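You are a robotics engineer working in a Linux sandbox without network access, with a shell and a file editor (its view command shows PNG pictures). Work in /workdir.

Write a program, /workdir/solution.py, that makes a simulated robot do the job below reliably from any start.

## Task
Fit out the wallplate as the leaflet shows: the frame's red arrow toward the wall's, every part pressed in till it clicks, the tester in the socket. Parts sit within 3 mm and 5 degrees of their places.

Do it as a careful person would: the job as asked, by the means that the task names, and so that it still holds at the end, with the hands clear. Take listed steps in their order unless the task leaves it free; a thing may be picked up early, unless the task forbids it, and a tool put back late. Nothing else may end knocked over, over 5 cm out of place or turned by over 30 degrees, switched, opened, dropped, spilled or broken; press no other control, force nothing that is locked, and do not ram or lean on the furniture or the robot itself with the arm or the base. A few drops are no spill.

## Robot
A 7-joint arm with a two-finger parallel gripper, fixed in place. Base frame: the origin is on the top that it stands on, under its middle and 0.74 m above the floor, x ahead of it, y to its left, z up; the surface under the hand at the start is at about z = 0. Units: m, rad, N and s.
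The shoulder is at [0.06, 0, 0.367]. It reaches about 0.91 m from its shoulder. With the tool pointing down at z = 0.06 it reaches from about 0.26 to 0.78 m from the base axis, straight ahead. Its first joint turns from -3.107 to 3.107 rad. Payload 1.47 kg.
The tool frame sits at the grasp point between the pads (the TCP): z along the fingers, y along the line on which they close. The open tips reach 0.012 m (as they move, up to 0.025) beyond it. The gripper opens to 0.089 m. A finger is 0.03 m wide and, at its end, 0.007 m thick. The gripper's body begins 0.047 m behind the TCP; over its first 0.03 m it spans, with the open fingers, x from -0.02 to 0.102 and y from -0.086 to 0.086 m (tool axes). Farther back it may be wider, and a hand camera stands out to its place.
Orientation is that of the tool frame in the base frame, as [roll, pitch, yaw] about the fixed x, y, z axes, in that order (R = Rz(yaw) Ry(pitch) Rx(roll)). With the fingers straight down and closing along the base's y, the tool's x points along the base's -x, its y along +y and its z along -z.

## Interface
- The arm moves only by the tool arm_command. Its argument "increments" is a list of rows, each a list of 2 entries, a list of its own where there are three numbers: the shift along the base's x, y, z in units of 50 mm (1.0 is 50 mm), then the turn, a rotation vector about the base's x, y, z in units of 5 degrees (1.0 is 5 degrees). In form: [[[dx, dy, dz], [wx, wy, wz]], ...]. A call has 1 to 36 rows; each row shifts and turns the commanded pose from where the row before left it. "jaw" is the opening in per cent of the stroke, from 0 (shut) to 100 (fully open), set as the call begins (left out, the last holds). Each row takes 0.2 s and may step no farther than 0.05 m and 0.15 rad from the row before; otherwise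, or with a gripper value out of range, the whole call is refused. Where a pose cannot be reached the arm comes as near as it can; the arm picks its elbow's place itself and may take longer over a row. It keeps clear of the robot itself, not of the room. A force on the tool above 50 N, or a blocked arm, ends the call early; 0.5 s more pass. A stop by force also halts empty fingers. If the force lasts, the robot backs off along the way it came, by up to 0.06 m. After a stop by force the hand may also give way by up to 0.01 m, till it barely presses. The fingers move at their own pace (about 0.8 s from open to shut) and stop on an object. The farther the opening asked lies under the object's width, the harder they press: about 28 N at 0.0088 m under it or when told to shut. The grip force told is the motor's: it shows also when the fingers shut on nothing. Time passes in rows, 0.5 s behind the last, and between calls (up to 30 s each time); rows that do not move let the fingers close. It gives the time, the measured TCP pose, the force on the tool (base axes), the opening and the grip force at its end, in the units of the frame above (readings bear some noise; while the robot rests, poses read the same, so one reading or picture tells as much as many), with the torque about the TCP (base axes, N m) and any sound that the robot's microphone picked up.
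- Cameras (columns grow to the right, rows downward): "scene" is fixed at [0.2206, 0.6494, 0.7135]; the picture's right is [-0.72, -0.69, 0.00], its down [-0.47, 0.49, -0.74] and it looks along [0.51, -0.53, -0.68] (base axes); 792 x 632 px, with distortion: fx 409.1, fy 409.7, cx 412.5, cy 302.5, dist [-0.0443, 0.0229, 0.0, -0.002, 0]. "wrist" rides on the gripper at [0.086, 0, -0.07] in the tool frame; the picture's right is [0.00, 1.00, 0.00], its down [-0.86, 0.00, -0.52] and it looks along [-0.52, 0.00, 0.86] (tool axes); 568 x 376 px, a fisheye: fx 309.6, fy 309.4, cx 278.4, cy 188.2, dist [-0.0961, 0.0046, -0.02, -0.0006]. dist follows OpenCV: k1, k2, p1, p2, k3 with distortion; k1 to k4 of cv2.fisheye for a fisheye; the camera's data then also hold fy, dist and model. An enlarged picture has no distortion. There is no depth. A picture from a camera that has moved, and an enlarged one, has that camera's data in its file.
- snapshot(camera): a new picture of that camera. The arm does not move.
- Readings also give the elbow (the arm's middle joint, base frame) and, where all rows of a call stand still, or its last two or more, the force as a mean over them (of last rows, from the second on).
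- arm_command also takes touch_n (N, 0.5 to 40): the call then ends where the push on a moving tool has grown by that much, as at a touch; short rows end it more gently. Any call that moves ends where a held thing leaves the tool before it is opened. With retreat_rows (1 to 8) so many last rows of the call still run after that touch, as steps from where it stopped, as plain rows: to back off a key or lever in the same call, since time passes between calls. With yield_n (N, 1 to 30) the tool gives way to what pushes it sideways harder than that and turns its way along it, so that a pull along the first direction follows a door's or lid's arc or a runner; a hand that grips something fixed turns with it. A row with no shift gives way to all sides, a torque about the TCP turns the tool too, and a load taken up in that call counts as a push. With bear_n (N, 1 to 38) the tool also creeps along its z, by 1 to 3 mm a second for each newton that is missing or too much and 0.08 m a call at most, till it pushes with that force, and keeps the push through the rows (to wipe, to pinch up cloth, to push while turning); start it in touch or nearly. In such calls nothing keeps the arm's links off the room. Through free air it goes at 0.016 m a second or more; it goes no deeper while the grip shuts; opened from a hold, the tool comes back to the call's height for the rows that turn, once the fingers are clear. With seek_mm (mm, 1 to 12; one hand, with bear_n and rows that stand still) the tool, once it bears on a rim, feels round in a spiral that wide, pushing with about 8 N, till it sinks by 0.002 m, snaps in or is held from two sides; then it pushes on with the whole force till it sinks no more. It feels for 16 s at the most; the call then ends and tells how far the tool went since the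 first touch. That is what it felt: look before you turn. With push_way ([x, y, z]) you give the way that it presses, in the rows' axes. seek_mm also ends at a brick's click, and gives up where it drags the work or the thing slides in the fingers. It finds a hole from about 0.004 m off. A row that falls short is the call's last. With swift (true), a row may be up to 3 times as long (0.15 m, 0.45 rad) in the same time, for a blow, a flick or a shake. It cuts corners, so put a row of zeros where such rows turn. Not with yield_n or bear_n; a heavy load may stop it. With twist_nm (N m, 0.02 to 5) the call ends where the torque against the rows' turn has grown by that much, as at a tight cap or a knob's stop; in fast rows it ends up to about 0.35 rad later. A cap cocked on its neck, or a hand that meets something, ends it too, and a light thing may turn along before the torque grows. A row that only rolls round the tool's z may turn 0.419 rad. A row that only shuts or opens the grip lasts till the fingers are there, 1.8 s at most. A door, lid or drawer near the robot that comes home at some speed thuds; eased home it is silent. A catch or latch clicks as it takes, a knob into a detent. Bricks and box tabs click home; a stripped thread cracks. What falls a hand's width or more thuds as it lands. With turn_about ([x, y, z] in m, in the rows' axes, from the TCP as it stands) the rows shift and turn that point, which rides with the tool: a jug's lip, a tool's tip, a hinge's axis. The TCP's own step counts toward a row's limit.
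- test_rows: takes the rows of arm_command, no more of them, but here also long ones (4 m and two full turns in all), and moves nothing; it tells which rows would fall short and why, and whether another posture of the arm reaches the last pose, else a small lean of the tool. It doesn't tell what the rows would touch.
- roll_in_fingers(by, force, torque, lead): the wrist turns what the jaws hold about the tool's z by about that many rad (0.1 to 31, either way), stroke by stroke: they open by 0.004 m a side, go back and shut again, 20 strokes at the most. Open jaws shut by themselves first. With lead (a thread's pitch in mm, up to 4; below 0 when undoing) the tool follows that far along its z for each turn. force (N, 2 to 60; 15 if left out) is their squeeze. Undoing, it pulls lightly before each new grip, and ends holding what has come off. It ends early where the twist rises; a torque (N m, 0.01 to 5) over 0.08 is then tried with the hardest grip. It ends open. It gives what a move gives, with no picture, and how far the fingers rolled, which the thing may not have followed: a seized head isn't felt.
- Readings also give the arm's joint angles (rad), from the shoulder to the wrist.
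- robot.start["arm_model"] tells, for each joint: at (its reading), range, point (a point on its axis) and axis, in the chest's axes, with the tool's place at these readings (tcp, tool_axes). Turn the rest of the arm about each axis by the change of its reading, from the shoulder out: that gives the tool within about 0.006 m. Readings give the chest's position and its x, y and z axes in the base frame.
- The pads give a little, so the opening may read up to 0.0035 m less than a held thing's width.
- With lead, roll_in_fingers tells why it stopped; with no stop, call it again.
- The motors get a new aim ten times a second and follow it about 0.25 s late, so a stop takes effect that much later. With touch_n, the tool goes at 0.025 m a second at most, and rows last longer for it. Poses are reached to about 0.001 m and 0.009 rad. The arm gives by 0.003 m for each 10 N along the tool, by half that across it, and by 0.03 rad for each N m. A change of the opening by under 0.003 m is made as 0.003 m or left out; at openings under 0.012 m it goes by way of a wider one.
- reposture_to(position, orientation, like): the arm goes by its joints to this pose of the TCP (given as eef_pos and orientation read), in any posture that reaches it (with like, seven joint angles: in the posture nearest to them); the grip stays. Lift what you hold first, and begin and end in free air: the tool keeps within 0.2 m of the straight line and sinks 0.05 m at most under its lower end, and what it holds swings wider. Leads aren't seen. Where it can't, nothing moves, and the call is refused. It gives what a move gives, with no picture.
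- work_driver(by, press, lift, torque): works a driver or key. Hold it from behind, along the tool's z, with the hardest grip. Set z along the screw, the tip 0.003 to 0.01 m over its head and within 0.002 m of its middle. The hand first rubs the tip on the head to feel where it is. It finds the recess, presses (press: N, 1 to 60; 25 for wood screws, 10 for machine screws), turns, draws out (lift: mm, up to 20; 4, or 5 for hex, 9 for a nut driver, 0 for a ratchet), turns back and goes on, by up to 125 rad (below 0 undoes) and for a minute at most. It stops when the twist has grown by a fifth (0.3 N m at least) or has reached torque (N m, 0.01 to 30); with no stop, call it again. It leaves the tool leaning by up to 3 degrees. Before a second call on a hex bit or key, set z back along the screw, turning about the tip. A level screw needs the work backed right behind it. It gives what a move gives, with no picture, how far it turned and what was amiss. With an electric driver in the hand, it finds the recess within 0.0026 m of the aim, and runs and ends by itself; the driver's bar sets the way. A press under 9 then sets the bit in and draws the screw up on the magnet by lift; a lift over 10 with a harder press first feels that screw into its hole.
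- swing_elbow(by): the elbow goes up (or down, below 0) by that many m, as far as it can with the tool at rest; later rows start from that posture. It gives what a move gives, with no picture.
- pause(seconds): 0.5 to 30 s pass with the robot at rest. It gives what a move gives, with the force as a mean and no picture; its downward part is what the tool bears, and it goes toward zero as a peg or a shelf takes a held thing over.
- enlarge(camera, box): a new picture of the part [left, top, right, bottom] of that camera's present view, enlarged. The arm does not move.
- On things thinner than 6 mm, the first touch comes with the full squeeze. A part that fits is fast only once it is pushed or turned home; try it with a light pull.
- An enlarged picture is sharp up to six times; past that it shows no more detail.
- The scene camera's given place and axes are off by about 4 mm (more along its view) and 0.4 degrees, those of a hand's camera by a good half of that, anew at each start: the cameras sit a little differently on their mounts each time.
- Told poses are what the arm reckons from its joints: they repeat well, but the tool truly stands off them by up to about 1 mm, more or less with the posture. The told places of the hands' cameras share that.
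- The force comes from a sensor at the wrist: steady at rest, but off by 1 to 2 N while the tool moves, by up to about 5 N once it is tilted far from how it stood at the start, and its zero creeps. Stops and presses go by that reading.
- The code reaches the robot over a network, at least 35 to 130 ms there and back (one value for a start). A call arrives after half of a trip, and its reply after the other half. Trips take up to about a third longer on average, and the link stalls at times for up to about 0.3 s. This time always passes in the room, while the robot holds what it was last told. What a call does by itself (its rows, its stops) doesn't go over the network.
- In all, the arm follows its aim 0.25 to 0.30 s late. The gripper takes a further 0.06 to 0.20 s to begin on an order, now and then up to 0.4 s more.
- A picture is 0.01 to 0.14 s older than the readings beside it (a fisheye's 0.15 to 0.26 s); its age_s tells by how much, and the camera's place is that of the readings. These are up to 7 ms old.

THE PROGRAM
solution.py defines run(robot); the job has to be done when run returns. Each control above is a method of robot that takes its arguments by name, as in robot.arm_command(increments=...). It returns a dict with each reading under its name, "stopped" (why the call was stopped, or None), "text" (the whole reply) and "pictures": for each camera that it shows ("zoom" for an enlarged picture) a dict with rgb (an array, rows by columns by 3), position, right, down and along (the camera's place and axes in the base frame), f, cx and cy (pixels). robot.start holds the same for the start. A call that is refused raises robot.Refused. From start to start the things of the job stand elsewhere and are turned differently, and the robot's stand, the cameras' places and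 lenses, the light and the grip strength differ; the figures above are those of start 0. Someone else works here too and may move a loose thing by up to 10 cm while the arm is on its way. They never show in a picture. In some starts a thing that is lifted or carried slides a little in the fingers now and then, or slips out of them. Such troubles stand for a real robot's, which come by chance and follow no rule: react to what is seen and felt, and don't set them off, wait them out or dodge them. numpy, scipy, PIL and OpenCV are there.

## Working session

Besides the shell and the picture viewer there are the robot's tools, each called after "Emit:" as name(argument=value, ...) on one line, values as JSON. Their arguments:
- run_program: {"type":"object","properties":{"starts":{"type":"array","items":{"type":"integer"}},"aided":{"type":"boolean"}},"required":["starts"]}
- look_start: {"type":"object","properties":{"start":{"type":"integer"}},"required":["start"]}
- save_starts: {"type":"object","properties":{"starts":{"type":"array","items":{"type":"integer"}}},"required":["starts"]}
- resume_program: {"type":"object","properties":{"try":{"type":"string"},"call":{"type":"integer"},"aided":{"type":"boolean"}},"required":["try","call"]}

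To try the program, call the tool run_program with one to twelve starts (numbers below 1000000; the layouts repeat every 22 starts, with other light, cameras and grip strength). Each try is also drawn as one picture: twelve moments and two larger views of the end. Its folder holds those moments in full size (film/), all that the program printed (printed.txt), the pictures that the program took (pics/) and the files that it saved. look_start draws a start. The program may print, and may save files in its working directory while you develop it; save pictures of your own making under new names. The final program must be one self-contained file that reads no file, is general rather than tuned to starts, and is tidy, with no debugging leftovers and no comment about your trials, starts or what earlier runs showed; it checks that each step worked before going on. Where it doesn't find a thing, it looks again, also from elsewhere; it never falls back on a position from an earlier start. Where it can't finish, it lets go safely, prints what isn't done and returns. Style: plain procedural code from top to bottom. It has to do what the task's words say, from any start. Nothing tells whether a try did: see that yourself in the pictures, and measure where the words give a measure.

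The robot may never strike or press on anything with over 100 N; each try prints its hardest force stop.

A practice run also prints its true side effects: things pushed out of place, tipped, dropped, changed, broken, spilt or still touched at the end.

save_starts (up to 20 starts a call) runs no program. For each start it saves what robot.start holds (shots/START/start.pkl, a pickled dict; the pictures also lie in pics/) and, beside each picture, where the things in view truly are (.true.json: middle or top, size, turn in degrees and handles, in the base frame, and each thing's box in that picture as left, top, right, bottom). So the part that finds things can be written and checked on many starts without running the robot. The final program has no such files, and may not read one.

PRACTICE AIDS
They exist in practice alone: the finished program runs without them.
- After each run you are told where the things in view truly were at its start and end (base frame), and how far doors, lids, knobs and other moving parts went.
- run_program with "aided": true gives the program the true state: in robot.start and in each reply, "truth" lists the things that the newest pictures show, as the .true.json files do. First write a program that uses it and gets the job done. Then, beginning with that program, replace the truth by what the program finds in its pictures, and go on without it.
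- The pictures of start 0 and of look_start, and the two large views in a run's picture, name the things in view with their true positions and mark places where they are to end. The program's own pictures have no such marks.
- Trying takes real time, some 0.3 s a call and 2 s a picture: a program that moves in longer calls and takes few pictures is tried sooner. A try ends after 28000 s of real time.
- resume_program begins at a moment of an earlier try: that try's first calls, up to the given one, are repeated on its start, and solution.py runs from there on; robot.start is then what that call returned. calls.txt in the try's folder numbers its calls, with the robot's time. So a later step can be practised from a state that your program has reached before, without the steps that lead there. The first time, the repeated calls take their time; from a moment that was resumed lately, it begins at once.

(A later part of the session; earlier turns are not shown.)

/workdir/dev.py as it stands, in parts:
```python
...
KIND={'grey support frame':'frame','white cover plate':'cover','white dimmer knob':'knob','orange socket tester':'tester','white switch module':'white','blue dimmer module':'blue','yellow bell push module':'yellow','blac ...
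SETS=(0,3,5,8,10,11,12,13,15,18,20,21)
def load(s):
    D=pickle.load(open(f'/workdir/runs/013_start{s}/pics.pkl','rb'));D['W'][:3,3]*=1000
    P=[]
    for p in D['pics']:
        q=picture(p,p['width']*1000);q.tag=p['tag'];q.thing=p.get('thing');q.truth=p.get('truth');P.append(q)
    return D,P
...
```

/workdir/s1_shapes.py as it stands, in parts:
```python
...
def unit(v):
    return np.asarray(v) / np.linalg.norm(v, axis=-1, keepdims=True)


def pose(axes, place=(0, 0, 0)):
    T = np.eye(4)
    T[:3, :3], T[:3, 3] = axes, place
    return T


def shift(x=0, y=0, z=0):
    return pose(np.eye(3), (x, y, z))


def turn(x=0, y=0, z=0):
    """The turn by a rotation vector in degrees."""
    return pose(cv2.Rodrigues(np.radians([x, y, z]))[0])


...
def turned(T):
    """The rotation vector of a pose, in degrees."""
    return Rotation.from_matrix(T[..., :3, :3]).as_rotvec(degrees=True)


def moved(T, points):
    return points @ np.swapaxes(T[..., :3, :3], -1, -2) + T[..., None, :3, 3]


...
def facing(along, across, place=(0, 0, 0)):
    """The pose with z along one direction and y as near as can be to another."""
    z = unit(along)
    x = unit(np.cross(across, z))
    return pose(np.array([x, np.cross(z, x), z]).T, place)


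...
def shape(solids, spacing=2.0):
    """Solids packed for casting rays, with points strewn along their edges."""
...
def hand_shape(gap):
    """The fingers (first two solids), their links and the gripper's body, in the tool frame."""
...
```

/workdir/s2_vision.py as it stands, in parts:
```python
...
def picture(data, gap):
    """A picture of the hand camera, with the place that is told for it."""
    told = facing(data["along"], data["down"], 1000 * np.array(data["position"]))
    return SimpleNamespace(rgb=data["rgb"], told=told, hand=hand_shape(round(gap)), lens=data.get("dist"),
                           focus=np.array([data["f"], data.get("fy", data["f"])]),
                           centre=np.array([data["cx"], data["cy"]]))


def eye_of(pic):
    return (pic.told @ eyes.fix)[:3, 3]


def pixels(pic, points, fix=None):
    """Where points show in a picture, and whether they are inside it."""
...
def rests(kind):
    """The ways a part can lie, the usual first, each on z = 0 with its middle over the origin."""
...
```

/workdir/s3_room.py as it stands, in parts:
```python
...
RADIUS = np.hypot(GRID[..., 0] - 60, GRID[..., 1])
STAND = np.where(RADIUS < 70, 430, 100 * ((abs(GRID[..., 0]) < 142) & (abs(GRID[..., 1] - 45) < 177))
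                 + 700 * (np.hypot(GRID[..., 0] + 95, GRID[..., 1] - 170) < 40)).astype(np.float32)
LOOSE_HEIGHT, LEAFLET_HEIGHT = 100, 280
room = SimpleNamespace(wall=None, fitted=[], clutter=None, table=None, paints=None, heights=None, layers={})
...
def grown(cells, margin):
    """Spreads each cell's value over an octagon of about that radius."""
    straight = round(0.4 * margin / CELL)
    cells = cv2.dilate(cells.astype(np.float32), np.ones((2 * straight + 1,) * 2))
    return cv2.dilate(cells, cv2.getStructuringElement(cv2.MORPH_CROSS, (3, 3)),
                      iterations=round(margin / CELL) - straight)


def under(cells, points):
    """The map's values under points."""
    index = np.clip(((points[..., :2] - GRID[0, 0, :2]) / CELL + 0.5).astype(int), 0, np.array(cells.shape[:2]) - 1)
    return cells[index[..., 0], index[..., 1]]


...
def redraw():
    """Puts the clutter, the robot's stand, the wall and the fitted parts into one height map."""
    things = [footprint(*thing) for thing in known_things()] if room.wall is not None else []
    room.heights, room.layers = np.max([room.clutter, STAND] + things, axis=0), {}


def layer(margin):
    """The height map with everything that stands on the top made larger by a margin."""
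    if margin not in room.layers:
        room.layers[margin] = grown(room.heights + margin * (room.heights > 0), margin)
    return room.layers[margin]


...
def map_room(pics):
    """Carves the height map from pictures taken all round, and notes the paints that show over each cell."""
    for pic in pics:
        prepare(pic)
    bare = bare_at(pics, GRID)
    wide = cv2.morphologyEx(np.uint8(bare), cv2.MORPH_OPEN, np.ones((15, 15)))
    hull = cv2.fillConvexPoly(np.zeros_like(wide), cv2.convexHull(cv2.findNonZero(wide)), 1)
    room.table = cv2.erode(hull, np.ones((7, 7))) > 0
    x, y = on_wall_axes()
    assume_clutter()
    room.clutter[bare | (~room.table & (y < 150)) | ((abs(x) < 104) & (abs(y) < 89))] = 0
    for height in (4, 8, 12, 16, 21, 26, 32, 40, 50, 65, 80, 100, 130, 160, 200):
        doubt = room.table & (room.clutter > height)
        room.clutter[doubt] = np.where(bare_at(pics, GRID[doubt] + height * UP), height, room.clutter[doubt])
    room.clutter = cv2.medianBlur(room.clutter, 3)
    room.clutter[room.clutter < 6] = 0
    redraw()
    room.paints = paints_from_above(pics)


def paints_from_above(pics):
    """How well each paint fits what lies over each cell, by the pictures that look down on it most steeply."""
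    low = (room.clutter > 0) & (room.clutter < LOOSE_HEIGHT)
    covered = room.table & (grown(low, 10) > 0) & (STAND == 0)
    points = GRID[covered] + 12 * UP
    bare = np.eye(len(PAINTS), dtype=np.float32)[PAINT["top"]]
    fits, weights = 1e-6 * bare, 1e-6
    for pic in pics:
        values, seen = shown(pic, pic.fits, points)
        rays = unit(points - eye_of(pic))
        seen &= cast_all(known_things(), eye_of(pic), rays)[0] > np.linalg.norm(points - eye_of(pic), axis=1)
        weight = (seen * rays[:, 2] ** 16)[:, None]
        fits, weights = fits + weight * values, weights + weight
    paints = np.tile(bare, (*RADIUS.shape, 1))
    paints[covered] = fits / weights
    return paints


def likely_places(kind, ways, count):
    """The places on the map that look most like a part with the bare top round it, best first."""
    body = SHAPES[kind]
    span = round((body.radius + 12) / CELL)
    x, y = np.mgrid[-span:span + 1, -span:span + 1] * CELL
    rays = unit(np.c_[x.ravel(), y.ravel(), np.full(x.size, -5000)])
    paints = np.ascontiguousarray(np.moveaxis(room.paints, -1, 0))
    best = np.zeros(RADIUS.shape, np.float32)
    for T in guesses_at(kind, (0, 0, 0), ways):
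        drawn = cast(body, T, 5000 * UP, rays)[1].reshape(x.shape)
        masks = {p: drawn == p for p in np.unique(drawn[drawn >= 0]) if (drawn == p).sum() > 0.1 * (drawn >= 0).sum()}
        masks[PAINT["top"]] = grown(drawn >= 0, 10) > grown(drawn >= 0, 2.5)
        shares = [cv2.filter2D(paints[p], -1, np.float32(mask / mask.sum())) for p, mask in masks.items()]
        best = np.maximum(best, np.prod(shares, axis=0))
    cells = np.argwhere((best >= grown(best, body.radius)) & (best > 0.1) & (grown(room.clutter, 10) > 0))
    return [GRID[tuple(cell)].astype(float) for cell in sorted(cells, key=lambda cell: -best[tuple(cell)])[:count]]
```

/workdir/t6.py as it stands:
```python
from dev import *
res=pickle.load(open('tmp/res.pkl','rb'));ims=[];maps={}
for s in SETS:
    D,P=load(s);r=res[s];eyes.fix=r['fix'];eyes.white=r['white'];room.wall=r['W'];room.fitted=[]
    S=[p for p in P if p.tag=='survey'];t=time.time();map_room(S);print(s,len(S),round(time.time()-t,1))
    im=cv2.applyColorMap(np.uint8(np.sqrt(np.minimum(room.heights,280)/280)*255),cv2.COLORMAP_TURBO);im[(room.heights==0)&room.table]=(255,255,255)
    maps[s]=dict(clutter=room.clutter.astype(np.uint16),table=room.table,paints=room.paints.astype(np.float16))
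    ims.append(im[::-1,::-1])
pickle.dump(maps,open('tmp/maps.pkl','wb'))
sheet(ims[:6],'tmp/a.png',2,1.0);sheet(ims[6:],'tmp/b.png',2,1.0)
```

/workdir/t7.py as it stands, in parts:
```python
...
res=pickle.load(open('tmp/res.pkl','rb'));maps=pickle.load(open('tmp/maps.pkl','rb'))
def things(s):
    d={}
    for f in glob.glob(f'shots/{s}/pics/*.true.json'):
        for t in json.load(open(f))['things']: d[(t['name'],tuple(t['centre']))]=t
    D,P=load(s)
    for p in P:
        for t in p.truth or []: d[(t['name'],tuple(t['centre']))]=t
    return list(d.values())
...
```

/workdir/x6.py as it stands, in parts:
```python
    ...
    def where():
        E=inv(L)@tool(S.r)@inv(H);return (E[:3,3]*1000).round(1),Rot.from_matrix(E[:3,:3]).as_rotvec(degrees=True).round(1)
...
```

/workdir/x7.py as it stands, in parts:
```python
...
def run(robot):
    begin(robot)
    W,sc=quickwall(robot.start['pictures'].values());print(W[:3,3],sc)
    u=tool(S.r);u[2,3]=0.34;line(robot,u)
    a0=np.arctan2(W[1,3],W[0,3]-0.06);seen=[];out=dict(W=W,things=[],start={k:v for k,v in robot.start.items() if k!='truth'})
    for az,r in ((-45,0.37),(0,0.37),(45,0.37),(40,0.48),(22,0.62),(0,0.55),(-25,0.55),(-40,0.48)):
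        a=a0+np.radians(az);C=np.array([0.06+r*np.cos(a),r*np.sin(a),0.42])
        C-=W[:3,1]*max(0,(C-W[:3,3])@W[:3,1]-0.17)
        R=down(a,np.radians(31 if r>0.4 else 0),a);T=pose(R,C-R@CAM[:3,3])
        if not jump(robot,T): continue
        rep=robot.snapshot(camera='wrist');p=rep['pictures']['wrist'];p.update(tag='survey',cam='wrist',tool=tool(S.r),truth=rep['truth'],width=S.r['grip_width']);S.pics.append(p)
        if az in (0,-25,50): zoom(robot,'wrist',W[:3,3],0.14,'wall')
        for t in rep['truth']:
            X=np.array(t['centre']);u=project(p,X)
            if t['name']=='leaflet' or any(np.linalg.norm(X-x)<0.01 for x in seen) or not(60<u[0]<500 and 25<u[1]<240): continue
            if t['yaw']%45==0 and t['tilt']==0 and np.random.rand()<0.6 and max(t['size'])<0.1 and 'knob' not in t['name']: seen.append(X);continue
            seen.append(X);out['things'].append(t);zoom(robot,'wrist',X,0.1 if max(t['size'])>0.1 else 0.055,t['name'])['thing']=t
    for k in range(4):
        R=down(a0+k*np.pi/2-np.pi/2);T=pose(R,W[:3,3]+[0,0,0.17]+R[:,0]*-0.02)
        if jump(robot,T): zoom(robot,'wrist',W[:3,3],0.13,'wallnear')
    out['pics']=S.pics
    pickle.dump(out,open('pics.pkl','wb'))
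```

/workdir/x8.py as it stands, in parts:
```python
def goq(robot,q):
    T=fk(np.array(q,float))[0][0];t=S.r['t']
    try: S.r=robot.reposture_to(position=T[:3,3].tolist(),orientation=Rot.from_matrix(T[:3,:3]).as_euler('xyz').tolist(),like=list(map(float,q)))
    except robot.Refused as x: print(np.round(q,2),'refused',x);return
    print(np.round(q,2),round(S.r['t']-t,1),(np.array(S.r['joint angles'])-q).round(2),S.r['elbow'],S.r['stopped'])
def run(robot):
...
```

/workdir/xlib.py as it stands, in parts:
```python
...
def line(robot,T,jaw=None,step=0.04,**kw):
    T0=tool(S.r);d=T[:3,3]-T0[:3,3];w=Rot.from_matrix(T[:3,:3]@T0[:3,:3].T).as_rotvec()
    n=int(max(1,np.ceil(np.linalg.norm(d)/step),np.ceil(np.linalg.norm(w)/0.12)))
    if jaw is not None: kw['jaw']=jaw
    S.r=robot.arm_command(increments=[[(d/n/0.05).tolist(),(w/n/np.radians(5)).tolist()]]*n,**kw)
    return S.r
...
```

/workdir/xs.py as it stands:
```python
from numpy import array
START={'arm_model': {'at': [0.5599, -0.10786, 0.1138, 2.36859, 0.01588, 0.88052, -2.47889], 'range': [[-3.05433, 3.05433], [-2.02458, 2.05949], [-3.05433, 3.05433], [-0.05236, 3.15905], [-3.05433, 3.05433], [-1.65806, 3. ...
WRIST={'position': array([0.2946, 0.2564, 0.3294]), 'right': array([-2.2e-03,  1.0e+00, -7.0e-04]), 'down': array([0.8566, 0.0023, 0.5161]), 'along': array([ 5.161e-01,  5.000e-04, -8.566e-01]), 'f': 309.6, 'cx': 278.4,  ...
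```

```bash
cd /workdir && cat > t9.py <<'E'
from t7 import *
for s in SETS:
    m=maps[s];room.wall=res[s]['W'];room.clutter=m['clutter'].astype(np.float32);room.table=m['table'];room.paints=m['paints'].astype(np.float32);redraw()
    TH=things(s);line=''
    for p in likely_places('white',rests('white')[:2],6):
        d=[np.hypot(*(p[:2]-1000*np.array(t['centre'][:2]))) for t in TH];t=TH[np.argmin(d)]
        line+=' | %s %.0f'%(t['name'][:11],min(d))
    print(s,line)
    for t in TH:
        if t['name'].startswith('white sw'):
            i=((1000*np.array(t['centre'][:2])-GRID[0,0,:2])/CELL).astype(int);w=room.paints[i[0]-10:i[0]+10,i[1]-10:i[1]+10]
            if s in (18,20): print('   ',w.sum((0,1)).round())
E
python3 t9.py
```

```text
0  | leaflet 227 | white switc 5 | white cover 133 | white cover 66 | white switc 3 | white cover 60
3  | white switc 2 | white cover 136 | white dimme 219 | white switc 2 | red socket  208 | white cover 63
5  | white cover 151 | white switc 2 | white cover 63 | grey suppor 55 | white switc 1 | white cover 63
8  | white switc 153 | white test  2 | white switc 1 | white switc 6 | white cover 64 | white cover 63
10  | white switc 2 | pressure ga 36 | white cover 131 | white switc 5 | leaflet 230 | leaflet 229
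11  | white switc 2 | short brown 490 | white cover 112 | red socket  196 | white switc 3 | white test  6
12  | white switc 1 | white switc 1 | yellow bell 144 | pressure ga 38 | white cover 151 | yellow bell 192
13  | white test  9 | white switc 2 | white cover 129 | white switc 3 | white cover 66 | white cover 63
15  | white switc 1 | grey suppor 200 | white test  1 | white switc 1 | white cover 112 | white cover 64
18  | white switc 3 | black aeria 197 | white cover 164 | leaflet 232 | grey suppor 58 | grey suppor 56
    [161. 189. 266. 168.   0.   0.   4.   2. 179.]
    [178. 171. 250. 122.   0.   0.   4.   2. 157.]
20  | white switc 161 | white switc 1 | white cover 63 | white cover 63 | grey suppor 136 | grey suppor 58
    [162. 133. 271. 199.   0.   0.   2.   2. 180.]
    [191. 151. 230. 138.   0.   0.   3.   2. 149.]
21  | white cover 135 | white switc 2 | white switc 1 | leaflet 219 | leaflet 218 | white cover 66
```

```bash
cd /workdir && python3 - <<'E'
s=open('s3_room.py').read()
s=s.replace('''    low = (room.clutter > 0) & (room.clutter < LOOSE_HEIGHT)
    covered = room.table & (grown(low, 10) > 0) & (STAND == 0)
''','''    covered = room.table & (grown(room.clutter, 10) > 0) & (STAND == 0)
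''')
s=s.replace('''        best = np.maximum(best, np.prod(shares, axis=0))
    cells = np.argwhere((best >= grown(best, body.radius)) & (best > 0.1) & (grown(room.clutter, 10) > 0))
''','''        best = np.maximum(best, np.prod(shares, axis=0) * shares[-1] ** 2)
    best *= (grown(room.clutter, 10) > 0) & (room.clutter <= LOOSE_HEIGHT) & (RADIUS < 920)
    cells = np.argwhere((best >= grown(best, body.radius)) & (best > 0.02))
''')
open('s3_room.py','w').write(s)
E
python3 t6.py | tail -1; python3 t7.py | grep -v low; python3 t9.py
```

```text
21 7 1.8
0  fra#0 2 cov#0 4 bla#0 5 yel#0 2 whi#0 5 whi#3 3 red#0 4 blu#0 2 tes#0 6 kno#0 2 17.2
3  fra#0 1 cov#0 1 bla#0 1 yel#0 2 whi#0 2 whi#2 1 red#0 10 blu#0 1 tes#5 299 kno#0 2 18.1
5  fra#0 1 cov#0 1 bla#0 4 yel#0 3 whi#0 2 whi#2 1 red#0 4 blu#0 3 tes#1 1 kno#0 3 19.9
8  fra#0 1 cov#0 1 bla#0 4 yel#0 1 whi#2 6 whi#0 1 red#0 2 blu#0 0 tes#0 2 kno#0 1 21.8
10  fra#0 2 cov#0 1 bla#0 0 yel#0 5 whi#1 2 whi#0 2 red#0 1 blu#0 1 tes#0 4 kno#0 3 19.9
11  fra#0 2 cov#0 0 bla#1 1 yel#0 2 whi#2 5 whi#0 2 red#0 4 blu#0 2 tes#5 307 kno#0 3 19.4
12  fra#0 2 cov#0 2 bla#0 3 yel#0 4 whi#1 1 whi#0 1 red#0 2 blu#0 1 tes#0 8 kno#0 2 19.3
13  fra#0 3 cov#0 1 bla#0 4 yel#0 3 whi#2 3 whi#0 2 red#0 2 blu#0 0 tes#1 4 kno#0 0 20.6
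15  fra#0 2 cov#0 0 bla#0 1 yel#0 3 whi#1 1 whi#0 3 red#0 2 blu#0 3 tes#0 4 kno#0 2 21.6
18  fra#0 1 cov#0 1 bla#0 3 yel#0 2 whi#1 2 whi#0 3 red#0 2 blu#0 3 tes#0 13 kno#0 1 20.5
20  fra#0 2 cov#0 0 bla#0 2 yel#0 2 whi#2 1 whi#0 1 red#0 1 blu#0 1 tes#0 2 kno#0 1 19.9
21  fra#0 2 cov#0 1 bla#0 2 yel#0 0 whi#0 2 whi#1 1 red#0 2 blu#0 2 tes#2 21 kno#0 3 20.3
0  | white switc 5 | white dimme 2 | short brown 483 | white switc 3 | white cover 57 | white cover 55
3  | white switc 2 | white dimme 217 | white switc 1 | white dimme 4 | white test  5 | grey suppor 59
5  | white switc 2 | white test  7 | white switc 1 | long brown  613 | grey suppor 57 | grey suppor 57
8  | white switc 1 | white test  2 | white switc 6 | short brown 492 | white dimme 2 | white dimme 1
10  | white switc 2 | white switc 2 | white dimme 3 | white cover 54 | grey suppor 59 | grey suppor 59
11  | white switc 2 | white test  6 | white switc 5 | long brown  604 | short brown 601 | short brown 490
12  | white switc 1 | white switc 1 | white dimme 3 | grey suppor 57 | white cover 53 | white cover 55
13  | white switc 2 | white test  9 | white switc 3 | short brown 491 | long brown  606 | white dimme 2
15  | white switc 3 | white switc 1 | white test  1 | short brown 489 | white dimme 2 | grey suppor 59
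18  | white switc 3 | white switc 2 | white test  9 | white dimme 1 | short brown 492 | grey suppor 58
    [161. 189. 266. 168.   0.   0.   4.   2. 179.]
    [178. 171. 250. 122.   0.   0.   4.   2. 157.]
20  | white switc 1 | white test  8 | white switc 1 | white dimme 1 | white dimme 2 | grey suppor 58
    [162. 133. 271. 199.   0.   0.   2.   2. 180.]
    [191. 151. 230. 138.   0.   0.   3.   2. 149.]
21  | white switc 2 | white switc 1 | white dimme 3 | grey suppor 59 | grey suppor 57 | white test  16
```

```bash
cd /workdir && cat > s4_arm.py <<'E'


# ---------------------------------------------------------------- the arm

STROKE = 88.8
STILL = [[0, 0, 0], [0, 0, 0]]

arm = SimpleNamespace(robot=None, model=None, lens=None, tool=None, joints=None, gap=None, held=None)


def read_model(start):
    """Takes in the arm's joints and the hand camera's lens."""
    model, chest = start["arm_model"], np.array(start["chest position"])
    points, axes = 1000 * (model["point"] + chest), unit(model["axis"])
    twists = np.zeros((7, 4, 4))
    twists[:, :3, :3], twists[:, :3, 3] = np.cross(np.eye(3), axes[:, None]), np.cross(points, axes)
    tool = facing(model["tool_axes"][2], model["tool_axes"][1], 1000 * (model["tcp"] + chest))
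    arm.model = SimpleNamespace(at=np.array(model["at"]), limits=np.array(model["range"]).T, points=points,
                                axes=axes, twists=twists, tool=tool)
    arm.lens = picture(start["pictures"]["wrist"], STROKE)


def links(joints):
    """The tool's pose, and a point on each joint's axis with its direction, for an array of postures."""
    model = arm.model
    angles = (joints - model.at)[..., None, None]
    frames = np.eye(4) + np.sin(angles) * model.twists + (1 - np.cos(angles)) * (model.twists @ model.twists)
    for j in range(1, 7):
        frames[:, j] = frames[:, j - 1] @ frames[:, j]
    points, axes = (np.einsum("njab,jb->nja", frames[..., :3, :3], v) for v in (model.points, model.axes))
    return frames[:, 6] @ model.tool, points + frames[..., :3, 3], axes


def solve(tools, joints, rounds):
    """Postures near the given ones that reach tool poses, and whether each does."""
    for _ in range(rounds):
        at, points, axes = links(joints)
        spin = np.cross(at[:, :3, :3], tools[:, :3, :3], axis=1).sum(2) / 2
        sine = np.linalg.norm(spin, axis=1) + 1e-9
        angle = np.arctan2(sine, ((at[:, :3, :3] * tools[:, :3, :3]).sum((1, 2)) - 1) / 2)
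        miss = np.c_[(tools - at)[:, :3, 3] / 300, spin * (angle / sine)[:, None]]
        slopes = np.concatenate([np.cross(axes, at[:, None, :3, 3] - points) / 300, axes], 2)
        step = (slopes @ np.linalg.solve(slopes.swapaxes(1, 2) @ slopes + 2e-3 * np.eye(6), miss[..., None]))[..., 0]
        step /= np.maximum(1, abs(step).max(1, keepdims=True) / 0.4)
        joints = np.clip(joints + step, arm.model.limits[0] + 0.15, arm.model.limits[1] - 0.15)
    return joints, np.linalg.norm(miss, axis=1) < 0.003


@lru_cache(maxsize=None)
def hand_points(gap):
    """Points on the fingers with their links, and points on the gripper's body and camera."""
    hand = hand_shape(gap)
    points = np.vstack([hand.corners, hand.marks, CAMERA_BODY.corners, CAMERA_BODY.marks])
    points = points[np.unique(np.round(points / 5), axis=0, return_index=True)[1]].astype(np.float32)
    return points[points[:, 2] > -35], points[points[:, 2] <= -35]


def above_map(points, margin):
    """Whether all the points of each set lie over the height map, by a margin."""
    return (points[..., 2] > under(layer(margin), points)).all(-1)


def hand_clear(tools, gap, margin):
    """Whether the hand keeps a margin from everything at each pose; its body keeps a wider one."""
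    fingers, body = (moved(tools.astype(np.float32), points) for points in hand_points(round(gap)))
    return above_map(fingers, margin) & above_map(body, margin + 5) & (body[..., 2].min(-1) > 10)


def distance_to(points, start, end):
    """The least distance of each set of points from a stretch of line."""
    run, offsets = (end - start)[:, None], points - start[:, None]
    share = np.clip((offsets * run).sum(-1) / (run * run).sum(-1), 0, 1)
    return np.linalg.norm(offsets - share[..., None] * run, axis=-1).min(-1)


def arm_clear(joints):
    """Whether forearm and wrist keep off the room, and the hand off the arm, in each posture."""
    tools, points, axes = links(joints)
    shoulder, elbow, wrist = points[:, 1], points[:, 3], points[:, 5]
    forearm = wrist - 300 * axes[:, 4]
    cuff = moved(tools, np.array([(0, 0, -200.0), (0, 0, -250)]))
    bones = np.concatenate([np.linspace(wrist, forearm, 7, axis=1), elbow[:, None], cuff], 1)
    hand = moved(tools, np.vstack([CAMERA_BODY.corners[::2], hand_shape(60).corners[::7]]))
    return (above_map(bones, 60) & (bones[..., 2].min(1) > 70)
            & (distance_to(hand, wrist, forearm) > 55) & (distance_to(hand, shoulder, elbow) > 90))


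def postures(runs):
    """For each run of tool poses, the best posture at its first from which the arm can follow it, and a cost.

    The cost is infinite where there is none.
    """
    seeds = np.array([(0, 0.2, 0, 1.6, roll, 1.2, twist) for roll in (0, -1.4, 1.4) for twist in (0, -2, 2)])
    joints = np.tile(seeds, (len(runs), 1))
    runs = np.repeat(runs, len(seeds), axis=0)
    joints[:, 0] = np.arctan2(runs[:, 0, 1, 3], runs[:, 0, 0, 3] - 60)
    joints, good = solve(runs[:, 0], joints, 35)
    costs = np.full(len(joints), np.inf)
    index = np.flatnonzero(good)
    costs[index] = 0.15 * abs(joints[index] - arm.joints).max(1) + abs(joints[index]) @ [0, 0, 0.3, 0, 0.15, 0, 0.05]
    for k in range(runs.shape[1]):
        later, good = solve(runs[index, k], joints[index], 10)
        swing = abs(later - joints[index]).max(1, initial=0)
        costs[index] += np.where(good & arm_clear(later) & (swing < 0.9), swing ** 2, np.inf)
        costs[index] += 0.5 * np.maximum(0, later[:, 3] - 2.75) + 0.5 * np.maximum(0, later[:, 3] * -1 + 0.0)
    best = costs.reshape(-1, len(seeds)).argmin(1) + np.arange(0, len(costs), len(seeds))
    return joints[best], costs[best]


def between(start, end, step):
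    """Postures on the straight way from one to another, without the first."""
    return np.linspace(start, end, int(abs(end - start).max() / step) + 2)[1:]


def way_clear(joints, margin):
    """Whether the arm, and what it holds, keep a margin from everything in all these postures."""
    tools = links(joints)[0]
    points = np.vstack(hand_points(round(arm.gap)))
    if arm.held:
        points = np.vstack([points, moved(arm.held.pose, SHAPES[arm.held.kind].marks[::3])])
    points = moved(tools, points)
    return above_map(points, margin).all() and points[..., 2].min() > margin and arm_clear(joints).all()


def find_way(goal):
    """Postures that lead from the present one to a goal, as low as leaves room; None if there is no way."""
    ends = np.array([arm.joints, goal])
    lifts = (0, 50, 120, 220, 330)
    lifted = [solve(shift(z=lift) @ links(ends)[0], ends, 20)[0] for lift in lifts]
    pairs = sorted(itertools.product(range(len(lifts)), repeat=2), key=lambda pair: sum(pair) + max(pair))
    for margin in (30, 15, 5):
        for a, b in pairs:
            stops = [ends[0]] + [lifted[a][0]] * (a > 0) + [lifted[b][1]] * (b > 0) + [ends[1]]
            across = between(lifted[a][0], lifted[b][1], 0.04)
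            rising = [between(end, top, 0.04) for end, top in ((ends[0], lifted[a][0]), (ends[1], lifted[b][1]))]
            if way_clear(across, margin) and way_clear(np.vstack(rising), 2.5):
                return stops
    return None


def note(reading):
    """Takes in the arm's readings, and raises if what it held has gone."""
    arm.tool = pose(Rotation.from_euler("xyz", reading["orientation"]).as_matrix(), 1000 * np.array(reading["eef_pos"]))
    arm.joints, arm.gap = np.array(reading["joint angles"]), 1000 * reading["grip_width"]
    if arm.held and arm.gap < max(arm.held.width - 12, 1.5):
        kind, arm.held = arm.held.kind, None
        raise RuntimeError(f"the {kind} part slipped out of the fingers")
    return reading


def follow(tools, **options):
    """Moves the tool through poses, a row for each."""
    rows = [[((b - a)[:3, 3] / 50).tolist(), (turned(b @ inverse(a)) / 5).tolist()]
            for a, b in zip([arm.tool, *tools], tools)]
    return note(arm.robot.arm_command(increments=rows, **options))


def slide(tool, step=20, **options):
    """Moves the tool straight to a pose, in rows of at most a step."""
    run, spin = (tool - arm.tool)[:3, 3], turned(tool @ inverse(arm.tool))
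    count = min(36, 1 + int(max(np.linalg.norm(run) / step, np.linalg.norm(spin) / 5)))
    return follow([pose((turn(*spin * share) @ arm.tool)[:3, :3], arm.tool[:3, 3] + run * share)
                   for share in np.arange(1, count + 1) / count], **options)


def stand_still(rows, **options):
    return note(arm.robot.arm_command(increments=[STILL] * rows, **options))


def open_to(gap):
    stand_still(5, jaw=min(100, 100 * gap / STROKE))


def distance_from(tool):
    """How far the tool is from a pose, counting a degree as a millimetre."""
    return np.linalg.norm([*(tool - arm.tool)[:3, 3], *turned(tool @ inverse(arm.tool))])


def travel(tool, goal):
    """Takes the arm to a tool pose in a posture, round whatever is in the way."""
    stops = find_way(goal)
    if stops is None:
        raise RuntimeError("there is no clear way for the arm")
    steps = np.vstack([between(a, b, 0.8) for a, b in zip(stops, stops[1:])])
    for joints, target in zip(steps, [*links(steps)[0][:-1], tool]):
        angles = Rotation.from_matrix(target[:3, :3]).as_euler("xyz")
        try:
            reading = note(arm.robot.reposture_to(position=(target[:3, 3] / 1000).tolist(), orientation=angles.tolist(),
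                                                  like=joints.tolist()))
        except arm.robot.Refused:
            reading = follow([*links(between(arm.joints, joints, 0.04))[0], target])
        if reading["stopped"] and distance_from(target) > 15:
            raise RuntimeError("the arm was stopped on its way")
    if distance_from(tool) > 8:
        raise RuntimeError("the arm fell short of its aim")


def snapshot():
    arm.robot.pause(seconds=0.5)
    return picture(arm.robot.snapshot(camera="wrist")["pictures"]["wrist"], arm.gap)


def close_up(centre, half):
    """An enlarged picture of the space round a point."""
    note(arm.robot.pause(seconds=0.5))
    arm.lens.told = arm.tool @ CAMERA
    size = np.array(arm.lens.rgb.shape[1::-1])
    span = half * arm.lens.focus[0] / np.linalg.norm(centre - eye_of(arm.lens))
    at = np.clip(pixels(arm.lens, centre)[0], 0, size)
    box = [int(v) for corner in (at - span, at + span) for v in np.clip(corner, 0, size)]
    return picture(arm.robot.enlarge(camera="wrist", box=box)["pictures"]["zoom"], arm.gap)
E
python3 - <<'E'
import pickle,numpy as np,json,glob
import sys
sys.path.insert(0,'/workdir')
from t7 import *
out={}
for s in range(22):
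    d={}
    for f in glob.glob(f'/workdir/shots/{s}/pics/*.true.json'):
        for t in json.load(open(f))['things']: d[(t['name'],tuple(t['centre']))]=t
    T=things(s) if s in SETS else list(d.values())
    T=[t for t in T if t['name'] in KIND]
    print(s,len(T),' '.join('%s:%d'%(KIND[t['name']][:3],np.hypot(1000*t['centre'][0]-60,1000*t['centre'][1])) for t in T if not 260<np.hypot(1000*t['centre'][0]-60,1000*t['centre'][1])<660))
E
```

```text
0 10 whi:660 whi:219 bla:741
1 10 fra:722 yel:710 red:689 kno:229
2 10 kno:182 tes:198
3 10 whi:663 red:809 kno:187
4 10 fra:693 yel:819 bla:686
5 10 fra:683 blu:223 red:702 tes:254
6 10 fra:725 whi:171 yel:811
7 10 fra:691 whi:731 yel:740
8 10 fra:756 whi:777 bla:697
9 10 blu:238 bla:670
10 10 whi:200 yel:760
11 10 whi:715 whi:258 red:727
12 10 whi:237 yel:767 tes:185
13 10 whi:712 bla:676
14 10 fra:700 whi:779 whi:219 yel:710 tes:130
15 10 fra:827 whi:702 blu:221 red:776
16 10 fra:677 red:787 kno:253
17 10 fra:676 whi:755 blu:186 yel:795
18 10 blu:228 kno:229 tes:115
19 10 fra:761 whi:706 yel:759
20 10 fra:673 whi:778 bla:726
21 10 fra:711 whi:674 yel:733 kno:190
```

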